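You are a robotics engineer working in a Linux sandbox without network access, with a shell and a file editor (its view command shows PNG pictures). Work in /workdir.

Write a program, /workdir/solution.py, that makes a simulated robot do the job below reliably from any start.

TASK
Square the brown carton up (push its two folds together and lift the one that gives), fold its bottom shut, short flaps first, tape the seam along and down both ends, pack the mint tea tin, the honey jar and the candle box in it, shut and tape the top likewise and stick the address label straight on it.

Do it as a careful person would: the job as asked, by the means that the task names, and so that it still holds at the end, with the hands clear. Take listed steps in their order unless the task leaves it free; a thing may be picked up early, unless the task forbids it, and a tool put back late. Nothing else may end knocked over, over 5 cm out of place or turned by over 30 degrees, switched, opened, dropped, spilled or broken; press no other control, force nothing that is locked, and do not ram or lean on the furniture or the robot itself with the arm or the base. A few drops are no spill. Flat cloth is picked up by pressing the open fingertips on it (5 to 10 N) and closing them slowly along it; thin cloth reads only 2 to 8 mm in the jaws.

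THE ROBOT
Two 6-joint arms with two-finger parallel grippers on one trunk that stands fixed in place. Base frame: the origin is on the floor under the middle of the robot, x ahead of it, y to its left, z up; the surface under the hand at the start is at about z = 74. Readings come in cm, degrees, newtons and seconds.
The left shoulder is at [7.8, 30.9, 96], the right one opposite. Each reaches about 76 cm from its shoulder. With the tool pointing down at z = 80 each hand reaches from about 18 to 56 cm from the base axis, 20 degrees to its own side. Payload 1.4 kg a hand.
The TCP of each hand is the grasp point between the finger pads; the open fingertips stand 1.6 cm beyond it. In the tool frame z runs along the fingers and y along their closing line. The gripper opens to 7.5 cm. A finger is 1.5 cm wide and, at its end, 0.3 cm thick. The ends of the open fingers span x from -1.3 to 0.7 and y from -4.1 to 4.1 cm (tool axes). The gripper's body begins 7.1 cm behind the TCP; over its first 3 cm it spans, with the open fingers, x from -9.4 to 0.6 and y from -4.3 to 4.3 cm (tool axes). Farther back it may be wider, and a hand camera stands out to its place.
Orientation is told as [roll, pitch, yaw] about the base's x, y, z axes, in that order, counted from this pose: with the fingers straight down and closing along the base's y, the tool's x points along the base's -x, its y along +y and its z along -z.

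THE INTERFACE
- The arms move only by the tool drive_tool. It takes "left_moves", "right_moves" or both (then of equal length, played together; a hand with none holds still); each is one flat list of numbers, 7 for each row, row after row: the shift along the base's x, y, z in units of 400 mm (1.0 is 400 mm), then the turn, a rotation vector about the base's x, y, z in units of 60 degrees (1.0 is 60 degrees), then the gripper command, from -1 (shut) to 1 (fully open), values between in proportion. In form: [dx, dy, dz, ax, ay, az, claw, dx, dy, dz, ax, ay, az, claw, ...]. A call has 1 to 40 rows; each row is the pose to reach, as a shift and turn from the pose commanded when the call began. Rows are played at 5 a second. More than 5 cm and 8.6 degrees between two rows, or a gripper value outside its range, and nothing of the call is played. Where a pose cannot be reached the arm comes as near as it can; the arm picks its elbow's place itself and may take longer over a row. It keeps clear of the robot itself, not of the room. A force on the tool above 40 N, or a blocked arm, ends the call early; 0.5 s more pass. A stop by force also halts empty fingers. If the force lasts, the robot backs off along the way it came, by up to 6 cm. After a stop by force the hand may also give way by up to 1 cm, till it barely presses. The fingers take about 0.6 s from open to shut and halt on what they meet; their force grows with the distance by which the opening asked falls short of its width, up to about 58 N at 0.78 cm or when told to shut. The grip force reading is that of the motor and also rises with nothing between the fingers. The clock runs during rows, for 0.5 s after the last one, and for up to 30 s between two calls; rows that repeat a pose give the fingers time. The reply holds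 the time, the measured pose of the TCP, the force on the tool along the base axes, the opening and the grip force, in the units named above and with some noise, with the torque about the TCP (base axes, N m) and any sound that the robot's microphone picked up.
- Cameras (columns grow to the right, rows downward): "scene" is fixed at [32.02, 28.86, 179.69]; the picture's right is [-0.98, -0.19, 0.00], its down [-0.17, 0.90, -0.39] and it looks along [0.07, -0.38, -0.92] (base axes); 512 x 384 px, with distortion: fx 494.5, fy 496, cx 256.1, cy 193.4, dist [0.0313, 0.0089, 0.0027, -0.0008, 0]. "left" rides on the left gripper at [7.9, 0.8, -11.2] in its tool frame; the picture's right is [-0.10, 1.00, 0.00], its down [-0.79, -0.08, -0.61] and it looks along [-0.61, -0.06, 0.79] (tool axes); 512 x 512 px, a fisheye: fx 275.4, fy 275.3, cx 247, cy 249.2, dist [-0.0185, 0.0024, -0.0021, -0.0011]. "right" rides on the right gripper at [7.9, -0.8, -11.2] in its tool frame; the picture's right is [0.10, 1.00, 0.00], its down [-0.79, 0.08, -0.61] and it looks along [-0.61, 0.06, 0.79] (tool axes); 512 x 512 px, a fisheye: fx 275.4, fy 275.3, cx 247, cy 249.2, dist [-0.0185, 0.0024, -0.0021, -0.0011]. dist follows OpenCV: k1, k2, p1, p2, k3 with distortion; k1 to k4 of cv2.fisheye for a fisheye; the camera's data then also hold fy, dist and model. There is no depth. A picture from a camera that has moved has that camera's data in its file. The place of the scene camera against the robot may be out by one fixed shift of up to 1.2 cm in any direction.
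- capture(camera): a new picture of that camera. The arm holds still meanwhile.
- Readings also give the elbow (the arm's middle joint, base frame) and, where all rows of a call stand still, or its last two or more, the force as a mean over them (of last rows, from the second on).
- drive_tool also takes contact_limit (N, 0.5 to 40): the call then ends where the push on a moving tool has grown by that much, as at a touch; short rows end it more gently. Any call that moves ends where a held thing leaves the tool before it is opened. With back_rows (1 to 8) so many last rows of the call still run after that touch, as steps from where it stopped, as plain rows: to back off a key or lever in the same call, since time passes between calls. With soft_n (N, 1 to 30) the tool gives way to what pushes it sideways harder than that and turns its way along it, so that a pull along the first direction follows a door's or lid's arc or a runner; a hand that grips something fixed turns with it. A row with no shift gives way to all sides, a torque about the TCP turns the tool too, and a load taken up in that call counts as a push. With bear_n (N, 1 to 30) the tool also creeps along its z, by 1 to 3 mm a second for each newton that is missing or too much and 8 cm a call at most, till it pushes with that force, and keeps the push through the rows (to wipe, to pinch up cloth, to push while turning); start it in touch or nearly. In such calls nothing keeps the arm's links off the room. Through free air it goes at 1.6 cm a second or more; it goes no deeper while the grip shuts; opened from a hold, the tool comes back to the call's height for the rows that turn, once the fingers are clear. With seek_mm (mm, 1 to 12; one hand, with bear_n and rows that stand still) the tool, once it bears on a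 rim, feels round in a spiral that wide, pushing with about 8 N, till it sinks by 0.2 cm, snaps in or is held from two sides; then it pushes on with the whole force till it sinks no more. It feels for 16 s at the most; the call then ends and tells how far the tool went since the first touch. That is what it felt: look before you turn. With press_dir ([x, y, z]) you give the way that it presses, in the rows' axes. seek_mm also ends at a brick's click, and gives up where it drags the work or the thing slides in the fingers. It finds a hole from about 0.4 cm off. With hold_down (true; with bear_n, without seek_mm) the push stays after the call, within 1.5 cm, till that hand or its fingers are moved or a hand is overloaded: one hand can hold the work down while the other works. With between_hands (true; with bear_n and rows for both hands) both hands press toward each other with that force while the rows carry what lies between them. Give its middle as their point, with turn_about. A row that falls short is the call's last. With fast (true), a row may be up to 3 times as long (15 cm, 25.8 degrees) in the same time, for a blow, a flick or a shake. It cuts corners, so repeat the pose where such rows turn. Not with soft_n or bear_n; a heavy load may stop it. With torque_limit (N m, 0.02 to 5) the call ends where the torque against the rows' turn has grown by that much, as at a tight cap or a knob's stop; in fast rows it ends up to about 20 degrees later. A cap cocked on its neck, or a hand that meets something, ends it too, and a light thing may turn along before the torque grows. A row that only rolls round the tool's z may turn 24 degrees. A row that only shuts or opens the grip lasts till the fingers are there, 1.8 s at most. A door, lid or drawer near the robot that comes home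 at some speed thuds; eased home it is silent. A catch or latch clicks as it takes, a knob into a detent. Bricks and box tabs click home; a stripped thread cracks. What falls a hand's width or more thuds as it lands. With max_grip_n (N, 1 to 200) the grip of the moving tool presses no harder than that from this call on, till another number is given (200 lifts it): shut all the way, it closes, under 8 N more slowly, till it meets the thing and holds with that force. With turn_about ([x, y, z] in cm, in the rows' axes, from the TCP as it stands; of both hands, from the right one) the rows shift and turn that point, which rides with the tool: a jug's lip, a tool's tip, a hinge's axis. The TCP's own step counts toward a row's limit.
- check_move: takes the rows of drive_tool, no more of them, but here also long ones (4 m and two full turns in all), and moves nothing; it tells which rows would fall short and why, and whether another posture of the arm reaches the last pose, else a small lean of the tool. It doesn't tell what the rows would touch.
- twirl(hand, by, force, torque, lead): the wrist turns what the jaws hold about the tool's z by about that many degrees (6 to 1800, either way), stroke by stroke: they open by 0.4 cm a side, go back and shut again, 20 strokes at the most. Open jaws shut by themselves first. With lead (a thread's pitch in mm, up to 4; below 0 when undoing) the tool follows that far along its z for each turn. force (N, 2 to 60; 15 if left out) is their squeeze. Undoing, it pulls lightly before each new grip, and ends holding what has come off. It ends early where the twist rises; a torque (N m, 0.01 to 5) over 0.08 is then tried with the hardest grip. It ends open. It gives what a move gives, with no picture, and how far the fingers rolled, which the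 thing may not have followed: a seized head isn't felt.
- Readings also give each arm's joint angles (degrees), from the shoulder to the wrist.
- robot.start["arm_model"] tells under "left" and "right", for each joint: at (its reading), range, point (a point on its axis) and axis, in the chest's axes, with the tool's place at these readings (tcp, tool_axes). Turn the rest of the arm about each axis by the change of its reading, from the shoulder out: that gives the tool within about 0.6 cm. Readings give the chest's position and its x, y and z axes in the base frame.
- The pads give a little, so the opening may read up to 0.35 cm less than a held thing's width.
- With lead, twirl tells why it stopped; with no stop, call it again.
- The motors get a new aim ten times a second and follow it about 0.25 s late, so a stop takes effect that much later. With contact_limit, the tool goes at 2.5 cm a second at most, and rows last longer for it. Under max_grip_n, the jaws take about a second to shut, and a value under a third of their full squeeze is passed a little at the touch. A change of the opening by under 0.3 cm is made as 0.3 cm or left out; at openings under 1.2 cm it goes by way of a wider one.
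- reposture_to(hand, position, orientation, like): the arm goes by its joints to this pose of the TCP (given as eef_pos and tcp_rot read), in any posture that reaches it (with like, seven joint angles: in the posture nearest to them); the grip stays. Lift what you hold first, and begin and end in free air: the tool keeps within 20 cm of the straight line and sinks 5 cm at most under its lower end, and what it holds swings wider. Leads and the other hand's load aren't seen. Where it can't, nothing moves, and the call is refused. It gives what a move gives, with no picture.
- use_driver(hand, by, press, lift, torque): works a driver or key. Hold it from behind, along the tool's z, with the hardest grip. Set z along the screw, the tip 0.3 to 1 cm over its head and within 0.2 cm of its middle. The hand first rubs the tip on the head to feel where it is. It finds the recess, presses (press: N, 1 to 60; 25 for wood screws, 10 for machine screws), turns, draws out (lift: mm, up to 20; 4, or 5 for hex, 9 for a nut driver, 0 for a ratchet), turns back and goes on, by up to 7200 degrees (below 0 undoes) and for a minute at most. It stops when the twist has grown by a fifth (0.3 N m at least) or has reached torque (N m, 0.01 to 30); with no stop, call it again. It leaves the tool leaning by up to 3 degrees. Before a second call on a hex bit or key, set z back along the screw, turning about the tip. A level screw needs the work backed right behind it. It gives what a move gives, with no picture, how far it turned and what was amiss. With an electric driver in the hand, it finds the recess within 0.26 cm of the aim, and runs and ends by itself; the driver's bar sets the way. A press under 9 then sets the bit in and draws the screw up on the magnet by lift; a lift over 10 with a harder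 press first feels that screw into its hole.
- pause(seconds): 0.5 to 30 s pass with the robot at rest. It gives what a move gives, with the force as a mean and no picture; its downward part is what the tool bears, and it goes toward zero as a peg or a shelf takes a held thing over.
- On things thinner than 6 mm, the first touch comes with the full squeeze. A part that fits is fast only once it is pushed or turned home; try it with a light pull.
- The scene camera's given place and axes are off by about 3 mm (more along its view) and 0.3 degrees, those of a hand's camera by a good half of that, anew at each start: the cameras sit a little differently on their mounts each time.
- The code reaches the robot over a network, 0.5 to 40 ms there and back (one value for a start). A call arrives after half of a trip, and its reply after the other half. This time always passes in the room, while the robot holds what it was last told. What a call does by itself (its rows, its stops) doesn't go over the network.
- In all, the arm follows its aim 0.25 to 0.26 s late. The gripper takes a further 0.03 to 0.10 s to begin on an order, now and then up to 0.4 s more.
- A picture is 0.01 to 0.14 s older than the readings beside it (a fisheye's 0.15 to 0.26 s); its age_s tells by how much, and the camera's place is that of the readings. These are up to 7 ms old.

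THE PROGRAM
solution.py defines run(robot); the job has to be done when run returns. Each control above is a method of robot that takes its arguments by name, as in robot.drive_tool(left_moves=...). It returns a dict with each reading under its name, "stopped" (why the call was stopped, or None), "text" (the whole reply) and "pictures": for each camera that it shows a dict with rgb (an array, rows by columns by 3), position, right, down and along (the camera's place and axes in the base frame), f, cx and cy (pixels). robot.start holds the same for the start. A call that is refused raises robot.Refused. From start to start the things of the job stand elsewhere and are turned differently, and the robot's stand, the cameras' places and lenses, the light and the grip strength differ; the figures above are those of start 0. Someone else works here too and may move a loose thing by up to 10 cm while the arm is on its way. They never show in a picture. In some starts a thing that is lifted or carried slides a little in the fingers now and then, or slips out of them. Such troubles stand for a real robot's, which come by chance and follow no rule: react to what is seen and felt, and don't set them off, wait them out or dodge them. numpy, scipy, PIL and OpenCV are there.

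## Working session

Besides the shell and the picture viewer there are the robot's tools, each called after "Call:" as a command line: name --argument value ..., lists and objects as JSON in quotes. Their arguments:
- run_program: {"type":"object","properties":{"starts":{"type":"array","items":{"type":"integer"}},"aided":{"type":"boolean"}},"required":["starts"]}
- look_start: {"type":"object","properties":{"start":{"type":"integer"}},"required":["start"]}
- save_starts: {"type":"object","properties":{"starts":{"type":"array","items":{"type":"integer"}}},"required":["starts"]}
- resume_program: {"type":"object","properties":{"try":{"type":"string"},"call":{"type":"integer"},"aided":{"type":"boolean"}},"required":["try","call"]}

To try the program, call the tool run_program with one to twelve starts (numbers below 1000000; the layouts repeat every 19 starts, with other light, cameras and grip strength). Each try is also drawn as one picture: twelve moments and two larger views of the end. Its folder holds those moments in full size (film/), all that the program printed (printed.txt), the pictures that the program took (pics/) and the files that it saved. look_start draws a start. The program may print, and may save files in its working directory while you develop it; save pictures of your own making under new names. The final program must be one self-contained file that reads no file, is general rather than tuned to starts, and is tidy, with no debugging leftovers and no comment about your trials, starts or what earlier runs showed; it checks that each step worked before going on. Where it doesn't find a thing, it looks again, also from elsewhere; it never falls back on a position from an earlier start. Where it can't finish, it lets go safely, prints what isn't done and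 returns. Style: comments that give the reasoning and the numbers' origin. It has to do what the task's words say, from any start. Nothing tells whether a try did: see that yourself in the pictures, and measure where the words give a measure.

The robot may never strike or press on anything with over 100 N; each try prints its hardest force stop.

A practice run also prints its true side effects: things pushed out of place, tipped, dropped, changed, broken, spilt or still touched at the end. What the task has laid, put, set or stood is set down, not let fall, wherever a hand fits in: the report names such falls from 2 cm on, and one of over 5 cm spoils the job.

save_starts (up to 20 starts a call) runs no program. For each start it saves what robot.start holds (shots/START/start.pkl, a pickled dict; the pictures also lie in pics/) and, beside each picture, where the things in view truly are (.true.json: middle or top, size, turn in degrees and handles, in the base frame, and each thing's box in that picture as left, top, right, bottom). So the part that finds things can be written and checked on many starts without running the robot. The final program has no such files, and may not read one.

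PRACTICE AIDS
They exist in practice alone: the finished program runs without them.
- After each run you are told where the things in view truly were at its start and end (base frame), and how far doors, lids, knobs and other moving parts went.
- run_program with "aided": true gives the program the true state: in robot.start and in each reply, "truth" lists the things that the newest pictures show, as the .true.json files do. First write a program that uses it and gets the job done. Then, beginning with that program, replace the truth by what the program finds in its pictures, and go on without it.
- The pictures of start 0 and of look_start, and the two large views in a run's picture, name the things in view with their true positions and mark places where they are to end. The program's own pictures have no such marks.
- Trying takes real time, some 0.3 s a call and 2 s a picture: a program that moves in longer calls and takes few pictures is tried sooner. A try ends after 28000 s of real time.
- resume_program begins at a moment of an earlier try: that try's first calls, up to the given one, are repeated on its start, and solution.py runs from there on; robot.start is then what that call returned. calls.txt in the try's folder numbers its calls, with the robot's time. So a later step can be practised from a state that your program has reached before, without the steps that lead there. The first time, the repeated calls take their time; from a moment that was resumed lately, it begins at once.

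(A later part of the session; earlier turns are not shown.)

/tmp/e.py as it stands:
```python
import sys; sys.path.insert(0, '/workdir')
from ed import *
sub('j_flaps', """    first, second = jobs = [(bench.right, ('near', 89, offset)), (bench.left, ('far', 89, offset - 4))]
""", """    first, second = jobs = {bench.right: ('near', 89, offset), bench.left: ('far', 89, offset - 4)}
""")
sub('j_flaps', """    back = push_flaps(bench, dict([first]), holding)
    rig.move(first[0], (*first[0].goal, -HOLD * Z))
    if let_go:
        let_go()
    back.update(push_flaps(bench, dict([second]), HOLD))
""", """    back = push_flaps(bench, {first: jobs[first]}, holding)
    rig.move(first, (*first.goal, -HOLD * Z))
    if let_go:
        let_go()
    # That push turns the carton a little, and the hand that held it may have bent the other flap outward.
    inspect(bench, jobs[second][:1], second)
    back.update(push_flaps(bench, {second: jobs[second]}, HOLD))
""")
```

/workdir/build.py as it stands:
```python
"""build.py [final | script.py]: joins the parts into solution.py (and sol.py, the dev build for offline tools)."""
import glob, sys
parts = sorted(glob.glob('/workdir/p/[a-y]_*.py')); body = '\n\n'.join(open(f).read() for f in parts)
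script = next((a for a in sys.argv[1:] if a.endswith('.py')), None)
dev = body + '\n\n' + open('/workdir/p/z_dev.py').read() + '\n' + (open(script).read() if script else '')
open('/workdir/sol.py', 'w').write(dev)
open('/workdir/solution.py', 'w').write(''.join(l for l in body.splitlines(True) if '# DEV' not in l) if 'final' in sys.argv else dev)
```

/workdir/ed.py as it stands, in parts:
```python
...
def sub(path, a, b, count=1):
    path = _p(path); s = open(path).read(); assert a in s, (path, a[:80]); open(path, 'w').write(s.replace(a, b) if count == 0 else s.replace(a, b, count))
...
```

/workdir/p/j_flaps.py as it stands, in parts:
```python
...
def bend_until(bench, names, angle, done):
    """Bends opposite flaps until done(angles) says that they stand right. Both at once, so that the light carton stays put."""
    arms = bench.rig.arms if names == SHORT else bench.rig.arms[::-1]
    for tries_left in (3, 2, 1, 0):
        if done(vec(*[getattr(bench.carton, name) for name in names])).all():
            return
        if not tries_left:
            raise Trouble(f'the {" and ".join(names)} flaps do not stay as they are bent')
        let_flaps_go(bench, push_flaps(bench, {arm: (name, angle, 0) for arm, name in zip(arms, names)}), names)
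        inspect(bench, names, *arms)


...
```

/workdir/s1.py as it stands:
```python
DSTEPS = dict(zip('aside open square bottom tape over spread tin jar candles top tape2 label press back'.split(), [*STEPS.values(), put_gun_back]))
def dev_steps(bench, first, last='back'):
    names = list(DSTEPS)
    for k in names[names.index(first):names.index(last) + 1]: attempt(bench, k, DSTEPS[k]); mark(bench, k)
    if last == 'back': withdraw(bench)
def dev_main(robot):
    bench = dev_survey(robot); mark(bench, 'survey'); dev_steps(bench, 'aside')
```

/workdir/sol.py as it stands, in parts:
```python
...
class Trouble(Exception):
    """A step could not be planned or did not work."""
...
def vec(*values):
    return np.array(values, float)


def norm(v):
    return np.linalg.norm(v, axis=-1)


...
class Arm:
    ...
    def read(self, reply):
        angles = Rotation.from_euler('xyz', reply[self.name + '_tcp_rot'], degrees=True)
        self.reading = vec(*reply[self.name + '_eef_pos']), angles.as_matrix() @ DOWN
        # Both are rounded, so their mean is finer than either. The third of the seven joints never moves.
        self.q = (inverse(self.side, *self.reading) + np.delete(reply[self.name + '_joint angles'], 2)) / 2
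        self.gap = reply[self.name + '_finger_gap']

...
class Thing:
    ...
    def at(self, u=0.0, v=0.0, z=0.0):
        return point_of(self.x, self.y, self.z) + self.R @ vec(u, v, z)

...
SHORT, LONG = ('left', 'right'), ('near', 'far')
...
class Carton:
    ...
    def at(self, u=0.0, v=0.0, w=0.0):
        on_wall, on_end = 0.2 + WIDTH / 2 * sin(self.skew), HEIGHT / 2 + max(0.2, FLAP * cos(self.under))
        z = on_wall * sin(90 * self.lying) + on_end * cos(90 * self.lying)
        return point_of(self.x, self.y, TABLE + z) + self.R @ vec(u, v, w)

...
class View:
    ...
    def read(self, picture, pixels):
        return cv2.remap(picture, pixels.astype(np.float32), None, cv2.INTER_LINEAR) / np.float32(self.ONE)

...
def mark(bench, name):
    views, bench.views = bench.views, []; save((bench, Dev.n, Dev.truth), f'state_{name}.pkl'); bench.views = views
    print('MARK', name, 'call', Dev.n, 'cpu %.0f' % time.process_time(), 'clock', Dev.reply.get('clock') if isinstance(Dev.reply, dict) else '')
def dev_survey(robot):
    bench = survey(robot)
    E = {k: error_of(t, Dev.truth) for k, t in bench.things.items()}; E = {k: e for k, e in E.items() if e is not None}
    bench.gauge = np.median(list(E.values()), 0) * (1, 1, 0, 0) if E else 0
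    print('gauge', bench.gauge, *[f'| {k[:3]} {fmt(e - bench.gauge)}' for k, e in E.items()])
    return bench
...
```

```bash
cd /workdir && cat p/c_plan.py
```

```text
# ---------------------------------------------------------------- clearance and paths

# The robot's own platform, mast and head, measured in its pictures, and the table.
PLATFORM = box((0, 0, 84), (31.6, 90, 8.4))
BODY = [PLATFORM, box((-4.6, 0, 115), (7, 7, 60)), box((-3, 0, 146), (20, 26, 16))]
# The robot's guard goes by the commanded posture, which lies some centimetres beyond that of a hand that presses.
PLATFORM_BERTH = (PLATFORM[0] + 3 * X, *PLATFORM[1:])
ARM_BASES = [box((6, y, 93.5), (10, 10, 11)) for y in (-30, 30)]
TABLE_TOP = box((60, 0, TABLE - 5), (90, 200, 10))
EYE = vec(7.9, 0.8, -11.2)             # the left hand's camera in its tool frame; the right one's is mirrored

# Tool rotations to choose from: every 10 degrees of lean, and every 15 degrees about the fingers.
ROTATIONS = np.array([rz(way) @ ry(-lean) @ rz(roll - way) @ DOWN for lean in range(0, 100, 10)
                      for way in np.arange(0, 360, 360 / max(1, round(30 * sin(lean)))) for roll in range(0, 360, 15)])


def hand_balls(side, gap):
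    """Balls (x, y, z, radius) that outline the hand in the tool frame.

    A finger is a wedge: from its end it thickens by 21 degrees on the outside and widens by 55 degrees toward -x.
    """
    rows, half = [], gap / 2
    for back in (0, 1, 2, 3.2, 4.5, 5.9):
        thick, wide = 0.3 + 0.39 * back, 1.1 + 1.45 * back
        rows += [(x, y, 1.6 - back, 0) for x in np.linspace(0.3, 0.3 - wide, 2 + int(back / 2)) for y in (-half - thick, half + thick)]
        r, cores = (0.9 * thick, [0]) if gap < 1 else (thick / 2, [-half - thick / 2, half + thick / 2])
        rows += [(x, y, 1.6 - back, r) for x in np.linspace(0.3 - r, 0.3 - wide + 1.8 * r, 3) for y in cores if back]
    rails = ((-5.3, max(3.6, half + 1.9)), (-7.5, 3.5))
    rows += [(x, y, z, 0.8) for x in np.linspace(-8.7, -0.3, 5) for z, wide in rails for y in np.linspace(-wide, wide, 5)]
    rows += [(-4.4, 0, z, 3.0) for z in (-10, -12.5, -15, -17.5)]
    rows += [(8.6, 0.8 * side, -12.1, 1.9), (5.2, 0.5 * side, -12, 1.1), (2, 0.3 * side, -11.6, 1.1)]
    return np.array(rows)


def forearm_start(joints, axes):
    """The forearm is cranked: it starts beside the elbow."""
    d = joints[3] - joints[2]
    return joints[3] - (d * cos(ELBOW_BEND) + np.cross(axes[1], d) * sin(ELBOW_BEND)) * cos(ELBOW_BEND)


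def wrist_motor(joints, axes):
    """The fifth joint's motor stands out along its axis."""
    return joints[4] + 6.5 * unit(np.cross(joints[4] - joints[3], axes[1]))


def arm_balls(side, q, hand):
    """Centres, for each row of q, and radii of the hand's balls and of 13 more along the arm, the upper arm's last."""
    p, R, joints, axes = chain(side, q)
    crank = forearm_start(joints, axes)
    links = [wrist_motor(joints, axes), joints[4], joints[3]]
    links += [joints[3] + (crank - joints[3]) * t for t in (0.17, 0.34, 0.5, 0.67, 0.84)]
    links += [joints[2] + (joints[1] - joints[2]) * t for t in (0.2, 0.4, 0.6)] + [joints[2], crank]
    centres = np.concatenate([p[:, None] + hand[:, :3] @ R.transpose(0, 2, 1), np.stack(links, 1)], 1)
    return centres, np.r_[hand[:, 3], 3.6, 3.8, 4.6, 4.8, [4.2] * 7, 6, 6]


def link_boxes(side, q, gap, shift=0):
    p, R, joints, axes = chain(side, q)
    crank, motor = forearm_start(joints, axes), wrist_motor(joints, axes)
    hand = (((-1.5, 0, 0.1), (4, gap + 2, 3)), ((-3.5, 0, -3), (8, gap + 5, 3)), ((-4.5, 0, -6.4), (10, max(9, gap + 5.7), 4)),
            ((-4.4, 0, -14), (6, 6, 10)), ((6, 0.8 * side, -12), (8, 3.5, 3.5)))
    boxes = [box(p + R @ vec(*centre), size, R) for centre, size in hand]
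    boxes += [bar(joints[3], joints[4], 6.5, axes[1]), bar(joints[4], motor, 6.4, axes[1]), bar(crank, joints[3], 8, axes[1]),
              bar(joints[1], joints[2], 7.5, axes[1]), box((joints[2] + crank) / 2, (10, 10, 15), frame(crank - joints[2], axes[1]))]
    return [(centre + shift, axes, half) for centre, axes, half in boxes]


@dataclass
class Space:
    """What an arm has to keep clear of."""
    things: list
    work: list = ()        # what the fingertips are to touch: the nearer to them, the less room is asked for
    guarded: list = ()     # the other arm as the robot believes it to stand, which its own guard goes by

    def plus(self, things=(), work=()):
        return Space([*self.things, *things], [*self.work, *work], self.guarded)

    def beside(self, arm, q=None, gap=None):
        """The same with this arm standing in it."""
        q, gap = arm.aim if q is None else q, arm.grip if gap is None else gap
        p, R = arm.pose_at(q)
        held = [box(p + R @ ball[:3], [1.8 * ball[3]] * 3, R) for ball in arm.held]
        return Space([*self.things, *link_boxes(arm.side, arm.true(q), gap, arm.shift), *held], self.work,
                     [*self.guarded, *link_boxes(arm.side, q, gap)])


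def clearance(arm, q, gap, space):
    """The least distance between the arm and the things in space, for each row of q."""
    q, bare = np.atleast_2d(q), hand_balls(arm.side, gap)
    hand = np.vstack([bare, arm.held])
    centres, radii = arm_balls(arm.side, arm.true(q), hand)
    centres += arm.shift
    room = box_distance(centres, space.things) - radii
    if len(space.work):
        far = np.r_[norm(np.c_[hand[:, 0], abs(hand[:, 1]) - gap / 2, hand[:, 2]] - TIP), [30] * 13]
        near = box_distance(centres, space.work) - radii + 0.3 * (far < 3)
        room = np.minimum(room, np.where(far < 1.5, 9, near * np.maximum(1, 10 / np.maximum(far, 1))))
    centres, radii = arm_balls(arm.side, q, bare)
    # check_move shows that the guard steps in at up to 1.5 cm from the other arm and 0.7 cm from the body.
    guard = (box_distance(centres, space.guarded) - radii).min(1) - 1.5
    body = (box_distance(centres[:, :-5], BODY + ARM_BASES) - radii[:-5]).min(1) - 0.7
    return np.minimum(room.min(1), np.minimum(guard, body))


def strain(margin, room=2.0):
    """Cost of a posture: nothing with 12 degrees to the joints' limits and 2 cm of room."""
    return np.where(margin < 1, 999 - 5 * margin, np.maximum(2 - margin / 6, 0) ** 2 + 9 * np.maximum(2 - room, 0) ** 2)


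def digging(R):
    """Cost of pressing down hard: with their flat side toward the card, the thin fingertips dig into it and get caught."""
    return 300 * np.maximum(abs(R[..., 2, 1]) - 0.45, 0) ** 2


def posture_cost(arm, p, R, gap, space, wish=0, room=2.0, keep=300):
    """The cost of each pose, on top of wish. Clearance is dear, so all but the most promising are ruled out."""
    q, margin = arm.solve(p, R)
    cost = strain(margin) + wish
    best = np.argsort(cost)[:keep]
    total = cost + 999
    total[best] = cost[best] + 9 * np.maximum(room - clearance(arm, q[best], gap, space), 0) ** 2
    if len(q) == 1: print('      m %.0f c %.1f' % (margin[0], clearance(arm, q, gap, space)[0]), end='')  # DEV
    return total


def best_hand(arms, cost, low, high, what):
    """The arm and the parameters with the least cost(arm, rows of parameters)."""
    plans = {arm: search(lambda x: cost(arm, x), low, high, 700, 4) for arm in arms}
    arm = min(plans, key=lambda arm: plans[arm][1])
    cost(arm, plans[arm][0][None]); print('  hand', what, arm.name, plans[arm][0], *['%.0f' % plan[1] for plan in plans.values()])  # DEV
    if plans[arm][1] > 150:
        raise Trouble(f'no hand can {what}')
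    return arm, plans[arm][0]


def thread(arm, stages, gap=0, stiff=1.0, keep=400):
    """Picks one pose of each stage (positions, rotations, costs, space) so that all fit and the joints move little.

    Returns the poses and their total cost.
    """
    layers = []
    for positions, rotations, costs, space in stages:
        positions = np.broadcast_to(positions, (len(rotations), 3))
        q, margin = arm.solve(positions, rotations)
        costs = costs + 0 * margin
        ok = np.flatnonzero(margin >= 1)
        if not len(ok):
            raise Trouble(f'the {arm.name} arm cannot reach {positions[0].round()}')
        # Clearance is dear, so it is reckoned for a random share of the candidates when there are very many.
        ok = ok[np.argsort(strain(margin[ok]) + costs[ok] + RANDOM.uniform(0, 2, len(ok)))[:4 * keep]]
        cost = strain(margin[ok], clearance(arm, q[ok], gap, space)) + costs[ok]
        best = np.argsort(cost)[:keep]
        ok, cost, back = ok[best], cost[best], None
        if layers:
            q0, cost0 = layers[-1][2:4]
            ways = cost0 + stiff * (dot(q[ok], q[ok])[:, None] + dot(q0, q0) - 2 * q[ok] @ q0.T) / 900
            back, cost = ways.argmin(1), cost + ways.min(1)
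        layers.append((positions[ok], rotations[ok], q[ok], cost, back))
    k = layers[-1][3].argmin()
    total, poses = layers[-1][3][k], []
    for positions, rotations, _, _, back in layers[::-1]:
        poses.append((positions[k], rotations[k]))
        k = None if back is None else back[k]
    return poses[::-1], total


def blend(keys, rotations):
    """A function that interpolates the rotations given at these values of its argument."""
    if len(keys) == 1:
        return lambda key: rotations[0]
    order = np.argsort(keys)
    slerp = Slerp(vec(*keys)[order], Rotation.from_matrix(np.array(rotations)[order]))
    return lambda key: slerp(np.clip(key, min(keys), max(keys))).as_matrix()


def plan_tips(rig, paths, keys, space_at, choices=None, pressing=(), stiff=3.0):
    """Chooses how the hands stand while their fingertips follow {arm: function of a key}.

    choices: {arm: function of a key that gives the rotations to choose from}. pressing: the arms that press down at the end.
    Returns {arm: function from a key to a pose}.
    """
    chosen = {}
    for arm in list(paths) * len(paths):      # two hands take turns, each making way for the other
        other, stages = rig.other(arm), []
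        for i, key in enumerate(keys):
            point, space = paths[arm](key), space_at(arm, key)
            if other in chosen:
                space = space.beside(other, other.solve(*chosen[other][i])[0], 0)
            elif other in paths:
                way = unit(unit((paths[other](key) - point) * (1, 1, 0)) + 0.7 * other.side * Y)
                space = space.plus([box((paths[other](key) + point) / 2 + 19 * way, (40, 60, 60), frame(Z, way))])
            else:
                space = space.beside(other)
            rotations = choices[arm](key) if choices else ROTATIONS
            stages.append((point - rotations @ TIP, rotations, digging(rotations) / 3 * (arm in pressing and key == keys[-1]), space))
        chosen[arm], _ = thread(arm, stages, 0, stiff)
        print('  tips', arm.name, 'cost %.0f' % _, [np.round(R[:, 2], 2).tolist() for _, R in (chosen[arm][0], chosen[arm][-1])])  # DEV

    def poses(arm):
        rotation = blend(keys, [R for _, R in chosen[arm]])
        return lambda key: tip_at(paths[arm](key), rotation(key))

    return {arm: poses(arm) for arm in paths}


def backed(pose, by):
    """The pose drawn back along the fingers."""
    return pose[0] - pose[1][..., 2] * by, pose[1]


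def raised(pose, by):
    return pose[0] + Z * by, pose[1]


def joint_line(side, q0, q1, step, turn):
    """Postures on the straight line in joint space, no farther apart than this at the tool."""
    p, R = forward(side, q0 + np.linspace(0, 1, 9)[:, None] * (q1 - q0))
    longest = max(norm(np.diff(p, axis=0)).max() / step, norm(rotvec(R[1:] @ R[:-1].transpose(0, 2, 1))).max() / turn)
    count = max(1, math.ceil(8 * longest))
    return q0 + np.arange(1, count + 1)[:, None] / count * (q1 - q0)


def find_path(arm, q0, q1, gap, space, upright, room):
    """Postures to pass on the way to q1, found by growing a tree of free lines from each end until they meet.

    upright: a direction in the tool frame that is to stay within 40 degrees of up.
    """
    ends = np.array([q0, q1])
    end_room, end_places = clearance(arm, ends, gap, space), forward(arm.side, ends)[0]
    if end_room[1] < -1:
        raise Trouble(f'there is no room for the {arm.name} arm')

    def advance(a, b):
        """The postures on the line from a to b as far as it is free, and whether that is all of it."""
        q = joint_line(arm.side, a, b, 1.5, 4)
        # Where an end lies close to something, the room asked for grows with the distance from that end.
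        needed = np.minimum((end_room - 0.25 + 0.15 * norm(forward(arm.side, q)[0][:, None] - end_places)).min(1), room)
        level = np.full(len(q), True) if upright is None else (arm.pose_at(q)[1] @ upright)[:, 2] > cos(40)
        for i in range(0, len(q), 12):
            free = level[i:i + 12] & (clearance(arm, q[i:i + 12], gap, space) >= needed[i:i + 12])
            if not free.all():
                return q[:i + free.argmin()], False
        return q, True

    def grow(tree, q):
        """A tree is a list of paths from its end. Extends the path that comes nearest to q."""
        path = min(tree, key=lambda path: norm((path[-1] - q) * (2, 2, 2, 1, 1, 0.5)))
        line, there = advance(path[-1], q)
        if there or len(line) > 1:
            tree.append(path + [line[-1 if there else -2]])
        return there

    trees = [[q0]], [[q1]]
    met = grow(trees[0], q1)
    trees[1].append([q1, q1])
    for i in range(1200):
        if met:
            break
        own, other = trees[i % 2], trees[1 - i % 2]
        p, R = arm.pose_at(own[RANDOM.integers(len(own))][-1])
        spread = RANDOM.uniform(0.5, 4)
        via, margin = arm.solve(p + spread * (RANDOM.normal(0, 2, 3) + Z * RANDOM.uniform(0, 4) - R[:, 2] * RANDOM.uniform(0, 3)),
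                                turned(RANDOM.normal(0, 7 * spread, 3)) @ R)
        count = len(own)
        if margin > 2 and abs(via[4] - 90) < 80:
            grow(own, via)
        met = len(own) > count and grow(other, own[-1][-1])
    if not met:
        raise Trouble(f'no free way for the {arm.name} arm')
    rest, path = trees[0][-1][1:] + trees[1][-1][-2::-1], [q0]
    while rest:
        k = next((k for k in range(len(rest) - 1, 0, -1) if advance(path[-1], rest[k])[1]), 0)
        path, rest = path + [rest[k]], rest[k + 1:]
    return path[1:]


def travel(rig, arm, pose, space, gap=None, upright=None, hold=1):
    """Takes an arm through free air to a pose."""
    q, margin = arm.solve(*pose)
    if margin < -1:
        raise Trouble(f'the {arm.name} arm cannot reach {pose[0].round()}')
    arm.grip, arm.trim = arm.grip if gap is None else gap, np.zeros(6)
    for room in (2, 3.5, 5):
        path = find_path(arm, arm.aim, q, max(arm.grip, arm.gap), space.beside(rig.other(arm)), upright, room)
        postures = np.vstack([joint_line(arm.side, a, b, 3.5, 7) for a, b in zip([arm.aim] + path, path)] + [q] * hold)
        try:
            return rig.play({arm: [(posture, NO_FORCE) for posture in postures]})
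        except Unreachable:
            if room == 5:
                raise


def back_off(rig, arm, space, far=6):
    """Frees a hand that may be touching something, by the short straight move that gains the most room."""
    space = space.beside(rig.other(arm))
    if clearance(arm, arm.q, arm.grip, space) < 3:
        p, R = arm.pose
        ways = unit(RANDOM.normal(0, 0.7, (120, 3)) - R[:, 2] + Z / 2)
        postures = [np.clip(arm.solve(p + ways * far * share, np.tile(R, (120, 1, 1)))[0], Q_MIN + 3, Q_MAX - 3)
                    for share in (0.15, 0.4, 0.7, 1)]
        best = np.argmax(sum(clearance(arm, q, arm.grip, space) - 99 * (arm.margin(q) < -9) for q in postures) - 4 * ways @ R[:, 2])
        rig.play({arm: [(arm.q, NO_FORCE)] + [(q[best], NO_FORCE) for q in postures]})


def bring(rig, poses, space, gap, hold=1):
    """Takes each arm in {arm: pose} there. If the second still stands in the way of the first, it goes aside."""
    first, *others = poses
    for other in others:
        if clearance(first, first.solve(*poses[first])[0], gap, Space([]).beside(other)) < 4:
            park(rig, other, space)
    for arm, pose in poses.items():
        # Jaws that are still shutting as they arrive could catch a flap.
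        if gap < arm.gap - 2 and clearance(arm, arm.aim, gap, space) > 3:
            rig.jaws(arm, gap)
        travel(rig, arm, pose, space, gap, hold=hold)


def park(rig, arm, space):
    """Takes an arm out to its own side, high over the table and out of the other's way."""
    travel(rig, arm, arm.pose_at(vec(-35, -10, 98, 72, 90, 0)), space, gap=0)
    if norm(arm.lag) > 1:
        rig.restate(arm)
```

```bash
cd /workdir && sed -i "s/'j_flaps'/'j_flaps.py'/" /tmp/e.py && cat >> /tmp/e.py <<'EOF'
sub('j_flaps.py', """    arms = bench.rig.arms if names == SHORT else bench.rig.arms[::-1]
    for tries_left in (3, 2, 1, 0):
        if done(vec(*[getattr(bench.carton, name) for name in names])).all():
            return
        if not tries_left:
""", """    arms, before = bench.rig.arms if names == SHORT else bench.rig.arms[::-1], bench.carton
    for tries_left in (3, 2, 1, 0):
        carton = bench.carton
        if done(vec(*[getattr(carton, name) for name in names])).all():
            return
        if norm(carton.at() - before.at()) > 6 or abs(carton.yaw - before.yaw) > 25:
            raise Trouble('the carton has been shoved from its place')
        if not tries_left:
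""")
EOF
python3 /tmp/e.py; diff p/j_flaps.py p_bak_149/j_flaps.py; grep -n "failures" p/*.py; cat t2.py
```

```text
104c104
<     arms, before = bench.rig.arms if names == SHORT else bench.rig.arms[::-1], bench.carton
---
>     arms = bench.rig.arms if names == SHORT else bench.rig.arms[::-1]
106,107c106
<         carton = bench.carton
<         if done(vec(*[getattr(carton, name) for name in names])).all():
---
>         if done(vec(*[getattr(bench.carton, name) for name in names])).all():
109,110d107
<         if norm(carton.at() - before.at()) > 6 or abs(carton.yaw - before.yaw) > 25:
<             raise Trouble('the carton has been shoved from its place')
147c144
<     first, second = jobs = {bench.right: ('near', 89, offset), bench.left: ('far', 89, offset - 4)}
---
>     first, second = jobs = [(bench.right, ('near', 89, offset)), (bench.left, ('far', 89, offset - 4))]
156,157c153,154
<     back = push_flaps(bench, {first: jobs[first]}, holding)
<     rig.move(first, (*first.goal, -HOLD * Z))
---
>     back = push_flaps(bench, dict([first]), holding)
>     rig.move(first[0], (*first[0].goal, -HOLD * Z))
160,162c157
<     # That push turns the carton a little, and the hand that held it may have bent the other flap outward.
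<     inspect(bench, jobs[second][:1], second)
<     back.update(push_flaps(bench, {second: jobs[second]}, HOLD))
---
>     back.update(push_flaps(bench, dict([second]), HOLD))
p/g_bench.py:12:        self.failures = 0        # of the step that is under way
p/h_gun.py:96:    found, score = locate(views, gun, 22 + 3 * bench.failures, 180, bench.others(GUN.name))
p/h_gun.py:137:    if bench.failures:
p/h_gun.py:140:        if bench.failures:
p/i_square.py:33:    enough = 45 - 3 * bench.failures
p/i_square.py:38:    place, force = flat_place(bench), min(29 + bench.failures, 31)
p/i_square.py:90:        level[right] = np.clip(right.lag[2], -0.7, 0.7) - 0.3 * (bench.failures % 2)
p/i_square.py:145:def jam(x, failures):
p/i_square.py:147:    return 30 * np.maximum(x[:, 3] + 0.6 + 0.3 * failures - 5.3 * cos(x[:, 1]), 0) ** 2
p/i_square.py:186:                total = norm(x[:, [0, 1, 4]] / (3, 20, 8)) ** 2 + 3 * (3.5 - x[:, 3]) + cramp(x) + jam(x, self.bench.failures)
p/i_square.py:338:            total += 2 * (3.5 - x[:, 3]) + cramp(x) + jam(x, bench.failures) * (bench.failures > 1 or not carton.lying)
p/i_square.py:410:    for angle in range(18, 43 + 3 * bench.failures, 3):
p/k_tape.py:198:    if bench.failures:
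p/k_tape.py:203:    slide(bench, place(bench), 1.4 - bench.failures / 8)
p/k_tape.py:228:        stroke.veer = (0, 0.8, -0.6, 1.4, 0.4)[bench.failures]
p/l_pack.py:127:        if cost > 60 + 50 * bench.failures:
p/l_pack.py:144:        if cost > 45 + 30 * bench.failures:
p/l_pack.py:175:    limit = (4.3 if name == CANDLES.name else -1.3) + bench.failures / 2
p/l_pack.py:176:    if bench.failures:
p/l_pack.py:179:    if bench.things[name].tip and (bench.failures < 3 or not inside(limit)):
p/m_label.py:41:    if norm(bench.look(label, arm, z=0.7).at() - label.at()) > 1.3 + bench.failures:
p/n_run.py:16:    return 2.2 if bench.failures else 4
p/n_run.py:99:    for bench.failures in range(5):
p/n_run.py:101:            if bench.failures:
p/n_run.py:105:            if bench.failures and not bench.carton.lying and not bench.carton.taped:
from dry import *
import copy, re, traceback
sol.check_tape = lambda b: b.note(replace(b.carton, taped=True)); sol.View = lambda *a: None; sol.sight_gun = lambda v, c, f: c; Dev.pics.append(Dev); sol.flaps_text = lambda: ''; sol.flap_angle = lambda v, c, n, a, b: (getattr(c, n), 1); Obey.pause = lambda s, **k: None
ims = []; V = '-v' in sys.argv; last = next((a for a in sys.argv[1:] if a in DSTEPS), 'back')
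for n in [int(a) for a in sys.argv[1:] if a.isdigit()]:
    b = bench_of(n); t0 = time.process_time(); b0 = copy.copy(b); b0.things = dict(b.things); shown = []; out = io.StringIO()
    def mk(b, k):
        print('MARK', k, '%.0f' % (time.process_time() - t0))
        if k in ('open', 'square', 'spread'): shown.append(([b.things['tape gun'], b.carton], {'open': (255, 0, 0), 'square': (0, 0, 255), 'spread': (0, 140, 0)}[k]))
    sol.mark = mk
    with contextlib.redirect_stdout(out):
        try: dev_steps(b, 'aside', last)
        except Trouble as e: print('!!', e, [f.name for f in traceback.extract_tb(e.__traceback__)][2:])
    L = out.getvalue().splitlines()
    if V: print('\n'.join(l for l in L if 'FLAPS' not in l and 'roller' not in l))
    else:
        s = ''; cur = {}
        for l in L:
            if l.startswith('  tips'): w = l.split(); cur[w[1]] = w[3]
            elif l.startswith('  place'): s += ' @' + ','.join(x.split('.')[0] for x in l.split()[-5:-2]) + '(%.0f)' % float(l.split()[-1])
            elif re.search(r' (hand|pack|label) .*\] ', l): s += ' ' + l.split()[-1]
            elif l.startswith('MARK'): s += (' ' + '/'.join(cur.values()) if cur else '') + ' ' + l.split()[1][:4] + '|'; cur = {}
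            elif l.strip().startswith('!!'): s += ' ' + l
        print(n, '%.0fs' % (time.process_time() - t0), s, flush=True)
    ims.append(plan_view(b0, shown, 2))
show(ims, 4)
```

```bash
cd /workdir && for d in runs/141_* runs/138_*; do echo $d $(grep -h "MARK \(square\|candles\|top\)" $d/out.txt | awk '{print $2, $4}'); done; cat sm.sh; cat /tmp/m.py
```

```text
runs/141_start3040 square 282 candles 992 top 1198
runs/141_start3041 square 276
runs/141_start3042 square 284 candles 1056 top 1272
runs/141_start3048 square 280 candles 1010 top 1228
runs/141_start3052 square 278 candles 1195 top 1409
runs/141_start3056 square 280 candles 963 top 1227
runs/141_start3058 square 276 candles 1280 top 1500
runs/141_start3077 square 280 candles 1109 top 1315
runs/138_start3020 square 281 candles 1254 top 1468
runs/138_start3024 square 278 candles 985 top 1205
runs/138_start3026 square 274 candles 1063 top 1281
runs/138_start3028 square 286 candles 1072 top 1288
runs/138_start3030 square 278 candles 953 top 1213
runs/138_start3034 square 294 candles 1118 top 1336
runs/138_start3038 square 278 candles 1140 top 1358
runs/138_start3058 square 276
#!/bin/bash
# sm.sh RUN [STARTS]: marks and retries
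r=$(printf %03d $1); shift
for d in $(ls -d runs/${r}_start* | sort -V); do s=${d##*start}; if [ $# -gt 0 ] && [[ ! " $* " =~ " $s " ]]; then continue; fi
echo "== $s: $(grep -a "^MARK" $d/out.txt | awk '{printf "%s:%s ", $2, $4}')"
awk '/^\[[0-9]+\]/{n=$1} /^MARK/{m=$2} /RETRY|Error|^NOT DONE/{print "   ", m, n, substr($0, 1, 250)}' $d/out.txt | sed 's/  !! RETRY//; s/hand out of reach, approached as far as the arm can//' | head -${H:-8}
done
import sys, cv2, numpy as np, glob
fs=sorted(glob.glob(f'/workdir/runs/{sys.argv[1]}_start*/film.png')); ims=[]
for f in fs:
    d=f[:-9]; last=sorted(glob.glob(d+'/pics/*scene.png'),key=lambda f:int(f.split('/')[-1].split('_')[0]))[-1]
    im=cv2.imread(last); cv2.putText(im,d[-4:],(5,20),0,0.7,(0,255,255),2); ims.append(im)
while len(ims)%3: ims.append(0*ims[0])
cv2.imwrite('/workdir/v/a.png',np.vstack([np.hstack(ims[i:i+3]) for i in range(0,len(ims),3)]))
```

```bash
cd /workdir && cat > x2.py <<'EOF'
exec(open('/workdir/s1.py').read())
def dev_main(robot):
    bench = dev_survey(robot); mark(bench, 'survey'); dev_steps(bench, 'aside', 'top')
EOF
python3 build.py s1.py && python3 t2.py top 2 && python3 build.py x2.py
```

```text
2 59s  @39,-25,-91(2) @44,-60,30(4) asid| @39,-25,-92(2) 14/16 open| @38,-20,-53(9) 12 11 1 11 1 squa| @38,-21,-54(9) @38,-21,-53(9) 6 3/2 bott| @38,-20,-54(9) 0 0 tape| @38,-21,-54(9) 0 @36,-13,-55(0) 2 over| @36,-13,-55(0) 1/1 spre| @36,-13,-55(0) @37,-22,-56(0) 21 1 23 1 1 tin| @36,-13,-55(0) @37,-21,-56(0) 8 3 8 3 3 jar| @36,-13,-55(0) @36,-22,-55(0) 19 43 18 47 19 cand| @36,-13,-55(0) @37,-22,-55(0) 3/8 top|
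```

Call:
run_program --starts '[4030,4026,4017,4019]' --aided true

```text
start 4030: the program ran to its end; ended at 1274 s after 1276 calls; force stops 0; side effects: none; picture: runs/150_start4030/film.png
truly, at the start (base frame, cm): brown carton middle [33.2, -12.8, 74.2], turned -94.0 degrees; mint tea tin middle [28.1, 5.7, 78.0], turned 95.0 degrees; brown carton inside top [29.0, -12.5, 81.8], turned -94.0 degrees; honey jar middle [27.5, 13.1, 77.8], turned 95.0 degrees; candle box middle [26.8, 20.5, 77.1], turned -175.0 degrees; address label middle [42.4, 10.8, 81.5], turned -73.0 degrees; gift tray middle [27.5, 13.1, 74.7], turned 95.0 degrees; label feeder middle [44.9, 11.6, 77.7], turned -73.0 degrees; brown carton left wall middle [33.5, -9.3, 74.8], turned to 2.0 degrees (shut 90.0, open 0.0); brown carton front bottom flap middle [24.6, -12.2, 74.2], turned to 0.0 degrees (shut 90.0, open 0.0); brown carton left bottom flap middle [25.3, -8.7, 74.8], turned to 0.0 degrees (shut 90.0, open 0.0); brown carton back wall middle [32.1, -27.8, 75.1], turned to 178.0 degrees (shut 90.0, open 0.0); brown carton back bottom flap middle [23.5, -27.1, 75.1], turned to 0.0 degrees (shut 90.0, open 0.0); brown carton left top flap middle [41.7, -9.9, 74.8], turned to 0.0 degrees (shut 90.0, open 0.0); brown carton front top flap middle [41.8, -13.4, 74.2], turned to 0.0 degrees (shut 90.0, open 0.0); brown carton right wall middle [31.9, -31.3, 74.4], turned to 2.0 degrees (shut 90.0, open 0.0)
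truly, at the end (base frame, cm): brown carton middle [43.2, -7.1, 79.0], turned -51.0 degrees; mint tea tin middle [34.4, -5.0, 78.1], turned -49.0 degrees; candle box middle [37.9, -12.0, 76.8], turned 36.0 degrees; address label middle [42.4, 10.8, 81.5], turned -73.0 degrees; brown carton front top flap middle [40.9, -9.0, 86.2], turned to 50.7 degrees (shut 90.0, open 0.0); brown carton back top flap middle [34.0, -15.3, 86.1], turned to 53.2 degrees (shut 90.0, open 0.0); brown carton left top flap middle [32.8, -6.4, 83.5], turned to 88.6 degrees (shut 90.0, open 0.0); brown carton right top flap middle [42.0, -18.0, 82.9], turned to 97.8 degrees (shut 90.0, open 0.0); brown carton back wall middle [31.6, -17.3, 79.0], turned to 92.2 degrees (shut 90.0, open 0.0); brown carton left wall middle [30.3, -3.6, 79.0], turned to 87.8 degrees (shut 90.0, open 0.0); brown carton right wall middle [44.5, -20.9, 79.0], turned to 87.8 degrees (shut 90.0, open 0.0); label feeder middle [44.9, 11.6, 77.7], turned -73.0 degrees; brown carton left bottom flap middle [32.8, -6.4, 74.5], turned to 89.7 degrees (shut 90.0, open 0.0); brown carton right bottom flap middle [42.0, -18.0, 75.0], turned to 95.9 degrees (shut 90.0, open 0.0); brown carton back bottom flap middle [34.6, -14.9, 74.2], turned to 90.0 degrees (shut 90.0, open 0.0); gift tray middle [27.5, 13.1, 74.7], turned 95.0 degrees
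truly, parts that move: brown carton left wall turns from 90 (shut) to 0 (open) degrees: 2 at the start, 2 to 135 on the way, 87.8 at the end; brown carton front bottom flap turns from 90 (shut) to 0 (open) degrees: 0 at the start, -50.6 to 90.4 on the way, 90 at the end; brown carton left bottom flap turns from 90 (shut) to 0 (open) degrees: 0 at the start, 0 to 153.8 on the way, 89.7 at the end; brown carton back wall turns from 90 (shut) to 0 (open) degrees: 178 at the start, 45 to 178 on the way, 92.2 at the end; brown carton back bottom flap turns from 90 (shut) to 0 (open) degrees: 0 at the start, -55.5 to 90.6 on the way, 90 at the end; brown carton left top flap turns from 90 (shut) to 0 (open) degrees: 0 at the start, -58.1 to 105.3 on the way, 88.6 at the end; brown carton front top flap turns from 90 (shut) to 0 (open) degrees: 0 at the start, -67.2 to 87.5 on the way, 50.7 at the end; brown carton right wall turns from 90 (shut) to 0 (open) degrees: 2 at the start, 2 to 135 on the way, 87.8 at the end
wall 1923 cpu 105

start 4026: the program ran to its end; ended at 1324 s after 1343 calls; force stops 0; side effects: none; picture: runs/150_start4026/film.png
truly, at the start (base frame, cm): brown carton middle [49.4, -17.7, 74.2], turned -72.0 degrees; mint tea tin middle [50.4, 8.8, 78.0], turned 177.0 degrees; brown carton inside top [45.4, -19.1, 81.8], turned -72.0 degrees; honey jar middle [43.0, 9.2, 77.8], turned 177.0 degrees; candle box middle [35.6, 9.6, 77.1], turned -93.0 degrees; address label middle [61.5, 13.9, 81.5], turned -84.0 degrees; brown carton left bottom flap middle [40.5, -17.0, 74.8], turned to 0.0 degrees (shut 90.0, open 0.0); brown carton front bottom flap middle [41.2, -20.5, 74.2], turned to 0.0 degrees (shut 90.0, open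 0.0); brown carton left wall middle [48.3, -14.4, 74.8], turned to 2.0 degrees (shut 90.0, open 0.0); brown carton back bottom flap middle [46.0, -34.7, 75.1], turned to 0.0 degrees (shut 90.0, open 0.0); brown carton left top flap middle [56.1, -11.8, 74.8], turned to 0.0 degrees (shut 90.0, open 0.0); brown carton back wall middle [54.2, -32.0, 75.1], turned to 178.0 degrees (shut 90.0, open 0.0); brown carton front top flap middle [57.6, -15.0, 74.2], turned to 0.0 degrees (shut 90.0, open 0.0); gift tray middle [43.0, 9.2, 74.7], turned 177.0 degrees; brown carton back top flap middle [62.3, -29.2, 75.1], turned to 0.0 degrees (shut 90.0, open 0.0)
truly, at the end (base frame, cm): brown carton middle [43.9, -7.8, 79.0], turned -55.0 degrees; mint tea tin middle [35.4, -4.5, 78.1], turned 126.0 degrees; candle box middle [37.9, -12.7, 76.8], turned -145.0 degrees; address label middle [61.5, 13.9, 81.5], turned -84.0 degrees; brown carton front top flap middle [41.4, -9.5, 86.1], turned to 52.4 degrees (shut 90.0, open 0.0); brown carton back top flap middle [34.2, -15.3, 86.1], turned to 53.3 degrees (shut 90.0, open 0.0); brown carton left top flap middle [33.7, -6.3, 83.5], turned to 88.7 degrees (shut 90.0, open 0.0); brown carton right top flap middle [41.9, -18.6, 82.8], turned to 99.3 degrees (shut 90.0, open 0.0); brown carton left wall middle [31.4, -3.2, 79.0], turned to 87.5 degrees (shut 90.0, open 0.0); brown carton back wall middle [31.7, -17.1, 79.0], turned to 92.5 degrees (shut 90.0, open 0.0); brown carton right wall middle [44.2, -21.6, 79.0], turned to 87.5 degrees (shut 90.0, open 0.0); gift tray middle [43.0, 9.2, 74.7], turned 177.0 degrees; brown carton left bottom flap middle [33.7, -6.3, 74.5], turned to 89.7 degrees (shut 90.0, open 0.0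); brown carton right bottom flap middle [41.9, -18.5, 74.8], turned to 93.0 degrees (shut 90.0, open 0.0); brown carton front bottom flap middle [40.8, -10.0, 74.2], turned to 90.0 degrees (shut 90.0, open 0.0); brown carton back bottom flap middle [34.8, -14.9, 74.2], turned to 90.0 degrees (shut 90.0, open 0.0)
truly, parts that move: brown carton left bottom flap turns from 90 (shut) to 0 (open) degrees: 0 at the start, -2.5 to 146 on the way, 89.7 at the end; brown carton front bottom flap turns from 90 (shut) to 0 (open) degrees: 0 at the start, -54.4 to 90.4 on the way, 90 at the end; brown carton left wall turns from 90 (shut) to 0 (open) degrees: 2 at the start, 2 to 135 on the way, 87.5 at the end; brown carton back bottom flap turns from 90 (shut) to 0 (open) degrees: 0 at the start, -51.9 to 90.3 on the way, 90 at the end; brown carton left top flap turns from 90 (shut) to 0 (open) degrees: 0 at the start, -70 to 106.1 on the way, 88.7 at the end; brown carton back wall turns from 90 (shut) to 0 (open) degrees: 178 at the start, 45 to 178 on the way, 92.5 at the end; brown carton front top flap turns from 90 (shut) to 0 (open) degrees: 0 at the start, -80.1 to 90.3 on the way, 52.4 at the end; brown carton back top flap turns from 90 (shut) to 0 (open) degrees: 0 at the start, -73.9 to 90.6 on the way, 53.3 at the end
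wall 1995 cpu 114

start 4017: the program ran to its end; ended at 1264 s after 1248 calls; force stops 0; side effects: none; picture: runs/150_start4017/film.png
truly, at the start (base frame, cm): brown carton middle [34.4, -19.7, 74.2], turned -119.0 degrees; mint tea tin middle [26.8, 19.5, 78.0], turned -85.0 degrees; brown carton inside top [30.8, -17.6, 81.8], turned -119.0 degrees; honey jar middle [27.4, 12.1, 77.8], turned -85.0 degrees; candle box middle [28.1, 4.8, 77.1], turned 5.0 degrees; address label middle [43.6, 6.5, 81.5], turned -94.0 degrees; gift tray middle [27.4, 12.1, 74.7], turned -85.0 degrees; brown carton left wall middle [36.2, -16.6, 74.8], turned to 2.0 degrees (shut 90.0, open 0.0); brown carton back wall middle [27.1, -32.8, 75.1], turned to 178.0 degrees (shut 90.0, open 0.0); brown carton front bottom flap middle [26.9, -15.5, 74.2], turned to 0.0 degrees (shut 90.0, open 0.0); label feeder middle [46.2, 6.4, 77.7], turned -94.0 degrees; brown carton left bottom flap middle [29.0, -12.6, 74.8], turned to 0.0 degrees (shut 90.0, open 0.0); brown carton front top flap middle [42.0, -23.9, 74.2], turned to 0.0 degrees (shut 90.0, open 0.0); brown carton left top flap middle [43.4, -20.7, 74.8], turned to 0.0 degrees (shut 90.0, open 0.0); brown carton back bottom flap middle [19.6, -28.5, 75.1], turned to 0.0 degrees (shut 90.0, open 0.0); brown carton back top flap middle [34.6, -37.0, 75.1], turned to 0.0 degrees (shut 90.0, open 0.0)
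truly, at the end (base frame, cm): brown carton middle [44.2, -18.1, 79.0], turned -60.0 degrees; mint tea tin middle [36.6, -15.3, 78.1], turned -59.0 degrees; candle box middle [36.9, -23.8, 76.8], turned 31.0 degrees; address label middle [43.6, 6.5, 81.5], turned -94.0 degrees; brown carton back top flap middle [33.9, -24.8, 86.1], turned to 53.2 degrees (shut 90.0, open 0.0); brown carton front top flap middle [41.6, -19.6, 86.2], turned to 51.7 degrees (shut 90.0, open 0.0); brown carton left top flap middle [34.1, -15.8, 83.5], turned to 88.7 degrees (shut 90.0, open 0.0); brown carton right top flap middle [41.3, -28.6, 83.2], turned to 93.7 degrees (shut 90.0, open 0.0); brown carton back wall middle [31.3, -26.4, 79.0], turned to 92.3 degrees (shut 90.0, open 0.0); brown carton left wall middle [32.0, -12.6, 79.0], turned to 87.7 degrees (shut 90.0, open 0.0); brown carton right wall middle [43.4, -31.9, 79.0], turned to 87.7 degrees (shut 90.0, open 0.0); brown carton right bottom flap middle [41.3, -28.6, 74.9], turned to 94.4 degrees (shut 90.0, open 0.0); label feeder middle [46.2, 6.4, 77.7], turned -94.0 degrees; brown carton left bottom flap middle [34.1, -15.8, 74.5], turned to 89.7 degrees (shut 90.0, open 0.0); brown carton front bottom flap middle [40.9, -20.0, 74.2], turned to 90.0 degrees (shut 90.0, open 0.0); leaflet middle [65.5, -7.0, 87.3], turned -90.0 degrees
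truly, parts that move: brown carton left wall turns from 90 (shut) to 0 (open) degrees: 2 at the start, 2 to 135 on the way, 87.7 at the end; brown carton back wall turns from 90 (shut) to 0 (open) degrees: 178 at the start, 45 to 178 on the way, 92.3 at the end; brown carton front bottom flap turns from 90 (shut) to 0 (open) degrees: 0 at the start, -55.5 to 90.4 on the way, 90 at the end; brown carton left bottom flap turns from 90 (shut) to 0 (open) degrees: 0 at the start, 0 to 155.4 on the way, 89.7 at the end; brown carton front top flap turns from 90 (shut) to 0 (open) degrees: 0 at the start, -56.9 to 89.4 on the way, 51.7 at the end; brown carton left top flap turns from 90 (shut) to 0 (open) degrees: 0 at the start, -61.1 to 103.4 on the way, 88.7 at the end; brown carton back bottom flap turns from 90 (shut) to 0 (open) degrees: 0 at the start, -50.2 to 90.5 on the way, 90 at the end; brown carton back top flap turns from 90 (shut) to 0 (open) degrees: 0 at the start, -69.1 to 90.4 on the way, 53.2 at the end
wall 1878 cpu 105

start 4019: the program ran to its end; ended at 1294 s after 1290 calls; force stops 0; side effects: none; picture: runs/150_start4019/film.png
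truly, at the start (base frame, cm): brown carton middle [44.2, -20.5, 74.2], turned -89.0 degrees; mint tea tin middle [30.5, 5.9, 78.0], turned 1.0 degrees; brown carton inside top [40.0, -20.6, 81.8], turned -89.0 degrees; honey jar middle [37.9, 6.1, 77.8], turned 1.0 degrees; candle box middle [45.3, 6.2, 77.1], turned 91.0 degrees; address label middle [55.4, 10.3, 81.5], turned -78.0 degrees; brown carton left bottom flap middle [35.9, -17.2, 74.8], turned to 0.0 degrees (shut 90.0, open 0.0); brown carton front bottom flap middle [35.6, -20.7, 74.2], turned to 0.0 degrees (shut 90.0, open 0.0); brown carton left wall middle [44.1, -17.0, 74.8], turned to 2.0 degrees (shut 90.0, open 0.0); brown carton back bottom flap middle [35.9, -35.7, 75.1], turned to 0.0 degrees (shut 90.0, open 0.0); brown carton left top flap middle [52.4, -16.8, 74.8], turned to 0.0 degrees (shut 90.0, open 0.0); brown carton back wall middle [44.6, -35.5, 75.1], turned to 178.0 degrees (shut 90.0, open 0.0); gift tray middle [37.9, 6.1, 74.7], turned 1.0 degrees; brown carton front top flap middle [52.8, -20.3, 74.2], turned to 0.0 degrees (shut 90.0, open 0.0); brown carton back top flap middle [53.2, -35.3, 75.1], turned to 0.0 degrees (shut 90.0, open 0.0)
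truly, at the end (base frame, cm): brown carton middle [44.2, -16.5, 79.0], turned -52.0 degrees; mint tea tin middle [35.1, -14.0, 78.1], turned -50.0 degrees; candle box middle [39.1, -21.8, 76.8], turned 38.0 degrees; address label middle [55.4, 10.3, 81.5], turned -78.0 degrees; brown carton back top flap middle [34.9, -24.6, 86.1], turned to 53.2 degrees (shut 90.0, open 0.0); brown carton front top flap middle [41.8, -18.4, 86.1], turned to 52.6 degrees (shut 90.0, open 0.0); brown carton left top flap middle [33.9, -15.6, 83.5], turned to 88.7 degrees (shut 90.0, open 0.0); brown carton right top flap middle [42.8, -27.4, 82.9], turned to 97.9 degrees (shut 90.0, open 0.0); brown carton back wall middle [32.5, -26.5, 79.0], turned to 92.4 degrees (shut 90.0, open 0.0); brown carton left wall middle [31.4, -12.7, 79.0], turned to 87.6 degrees (shut 90.0, open 0.0); brown carton right wall middle [45.3, -30.3, 79.0], turned to 87.6 degrees (shut 90.0, open 0.0); brown carton right bottom flap middle [42.8, -27.4, 74.8], turned to 93.0 degrees (shut 90.0, open 0.0); brown carton back bottom flap middle [35.5, -24.1, 74.2], turned to 90.0 degrees (shut 90.0, open 0.0); brown carton left bottom flap middle [33.9, -15.6, 74.5], turned to 89.7 degrees (shut 90.0, open 0.0); brown carton front bottom flap middle [41.2, -18.8, 74.2], turned to 90.0 degrees (shut 90.0, open 0.0); gift tray middle [37.9, 6.1, 74.7], turned 1.0 degrees
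truly, parts that move: brown carton left bottom flap turns from 90 (shut) to 0 (open) degrees: 0 at the start, 0 to 156.9 on the way, 89.7 at the end; brown carton front bottom flap turns from 90 (shut) to 0 (open) degrees: 0 at the start, -55.4 to 90.5 on the way, 90 at the end; brown carton left wall turns from 90 (shut) to 0 (open) degrees: 2 at the start, 2 to 135 on the way, 87.6 at the end; brown carton back bottom flap turns from 90 (shut) to 0 (open) degrees: 0 at the start, -50.6 to 90.6 on the way, 90 at the end; brown carton left top flap turns from 90 (shut) to 0 (open) degrees: 0 at the start, -58.6 to 106.4 on the way, 88.7 at the end; brown carton back wall turns from 90 (shut) to 0 (open) degrees: 178 at the start, 45 to 178 on the way, 92.4 at the end; brown carton front top flap turns from 90 (shut) to 0 (open) degrees: 0 at the start, -55.3 to 90.3 on the way, 52.6 at the end; brown carton back top flap turns from 90 (shut) to 0 (open) degrees: 0 at the start, -72.6 to 90.5 on the way, 53.2 at the end
wall 1926 cpu 108
```

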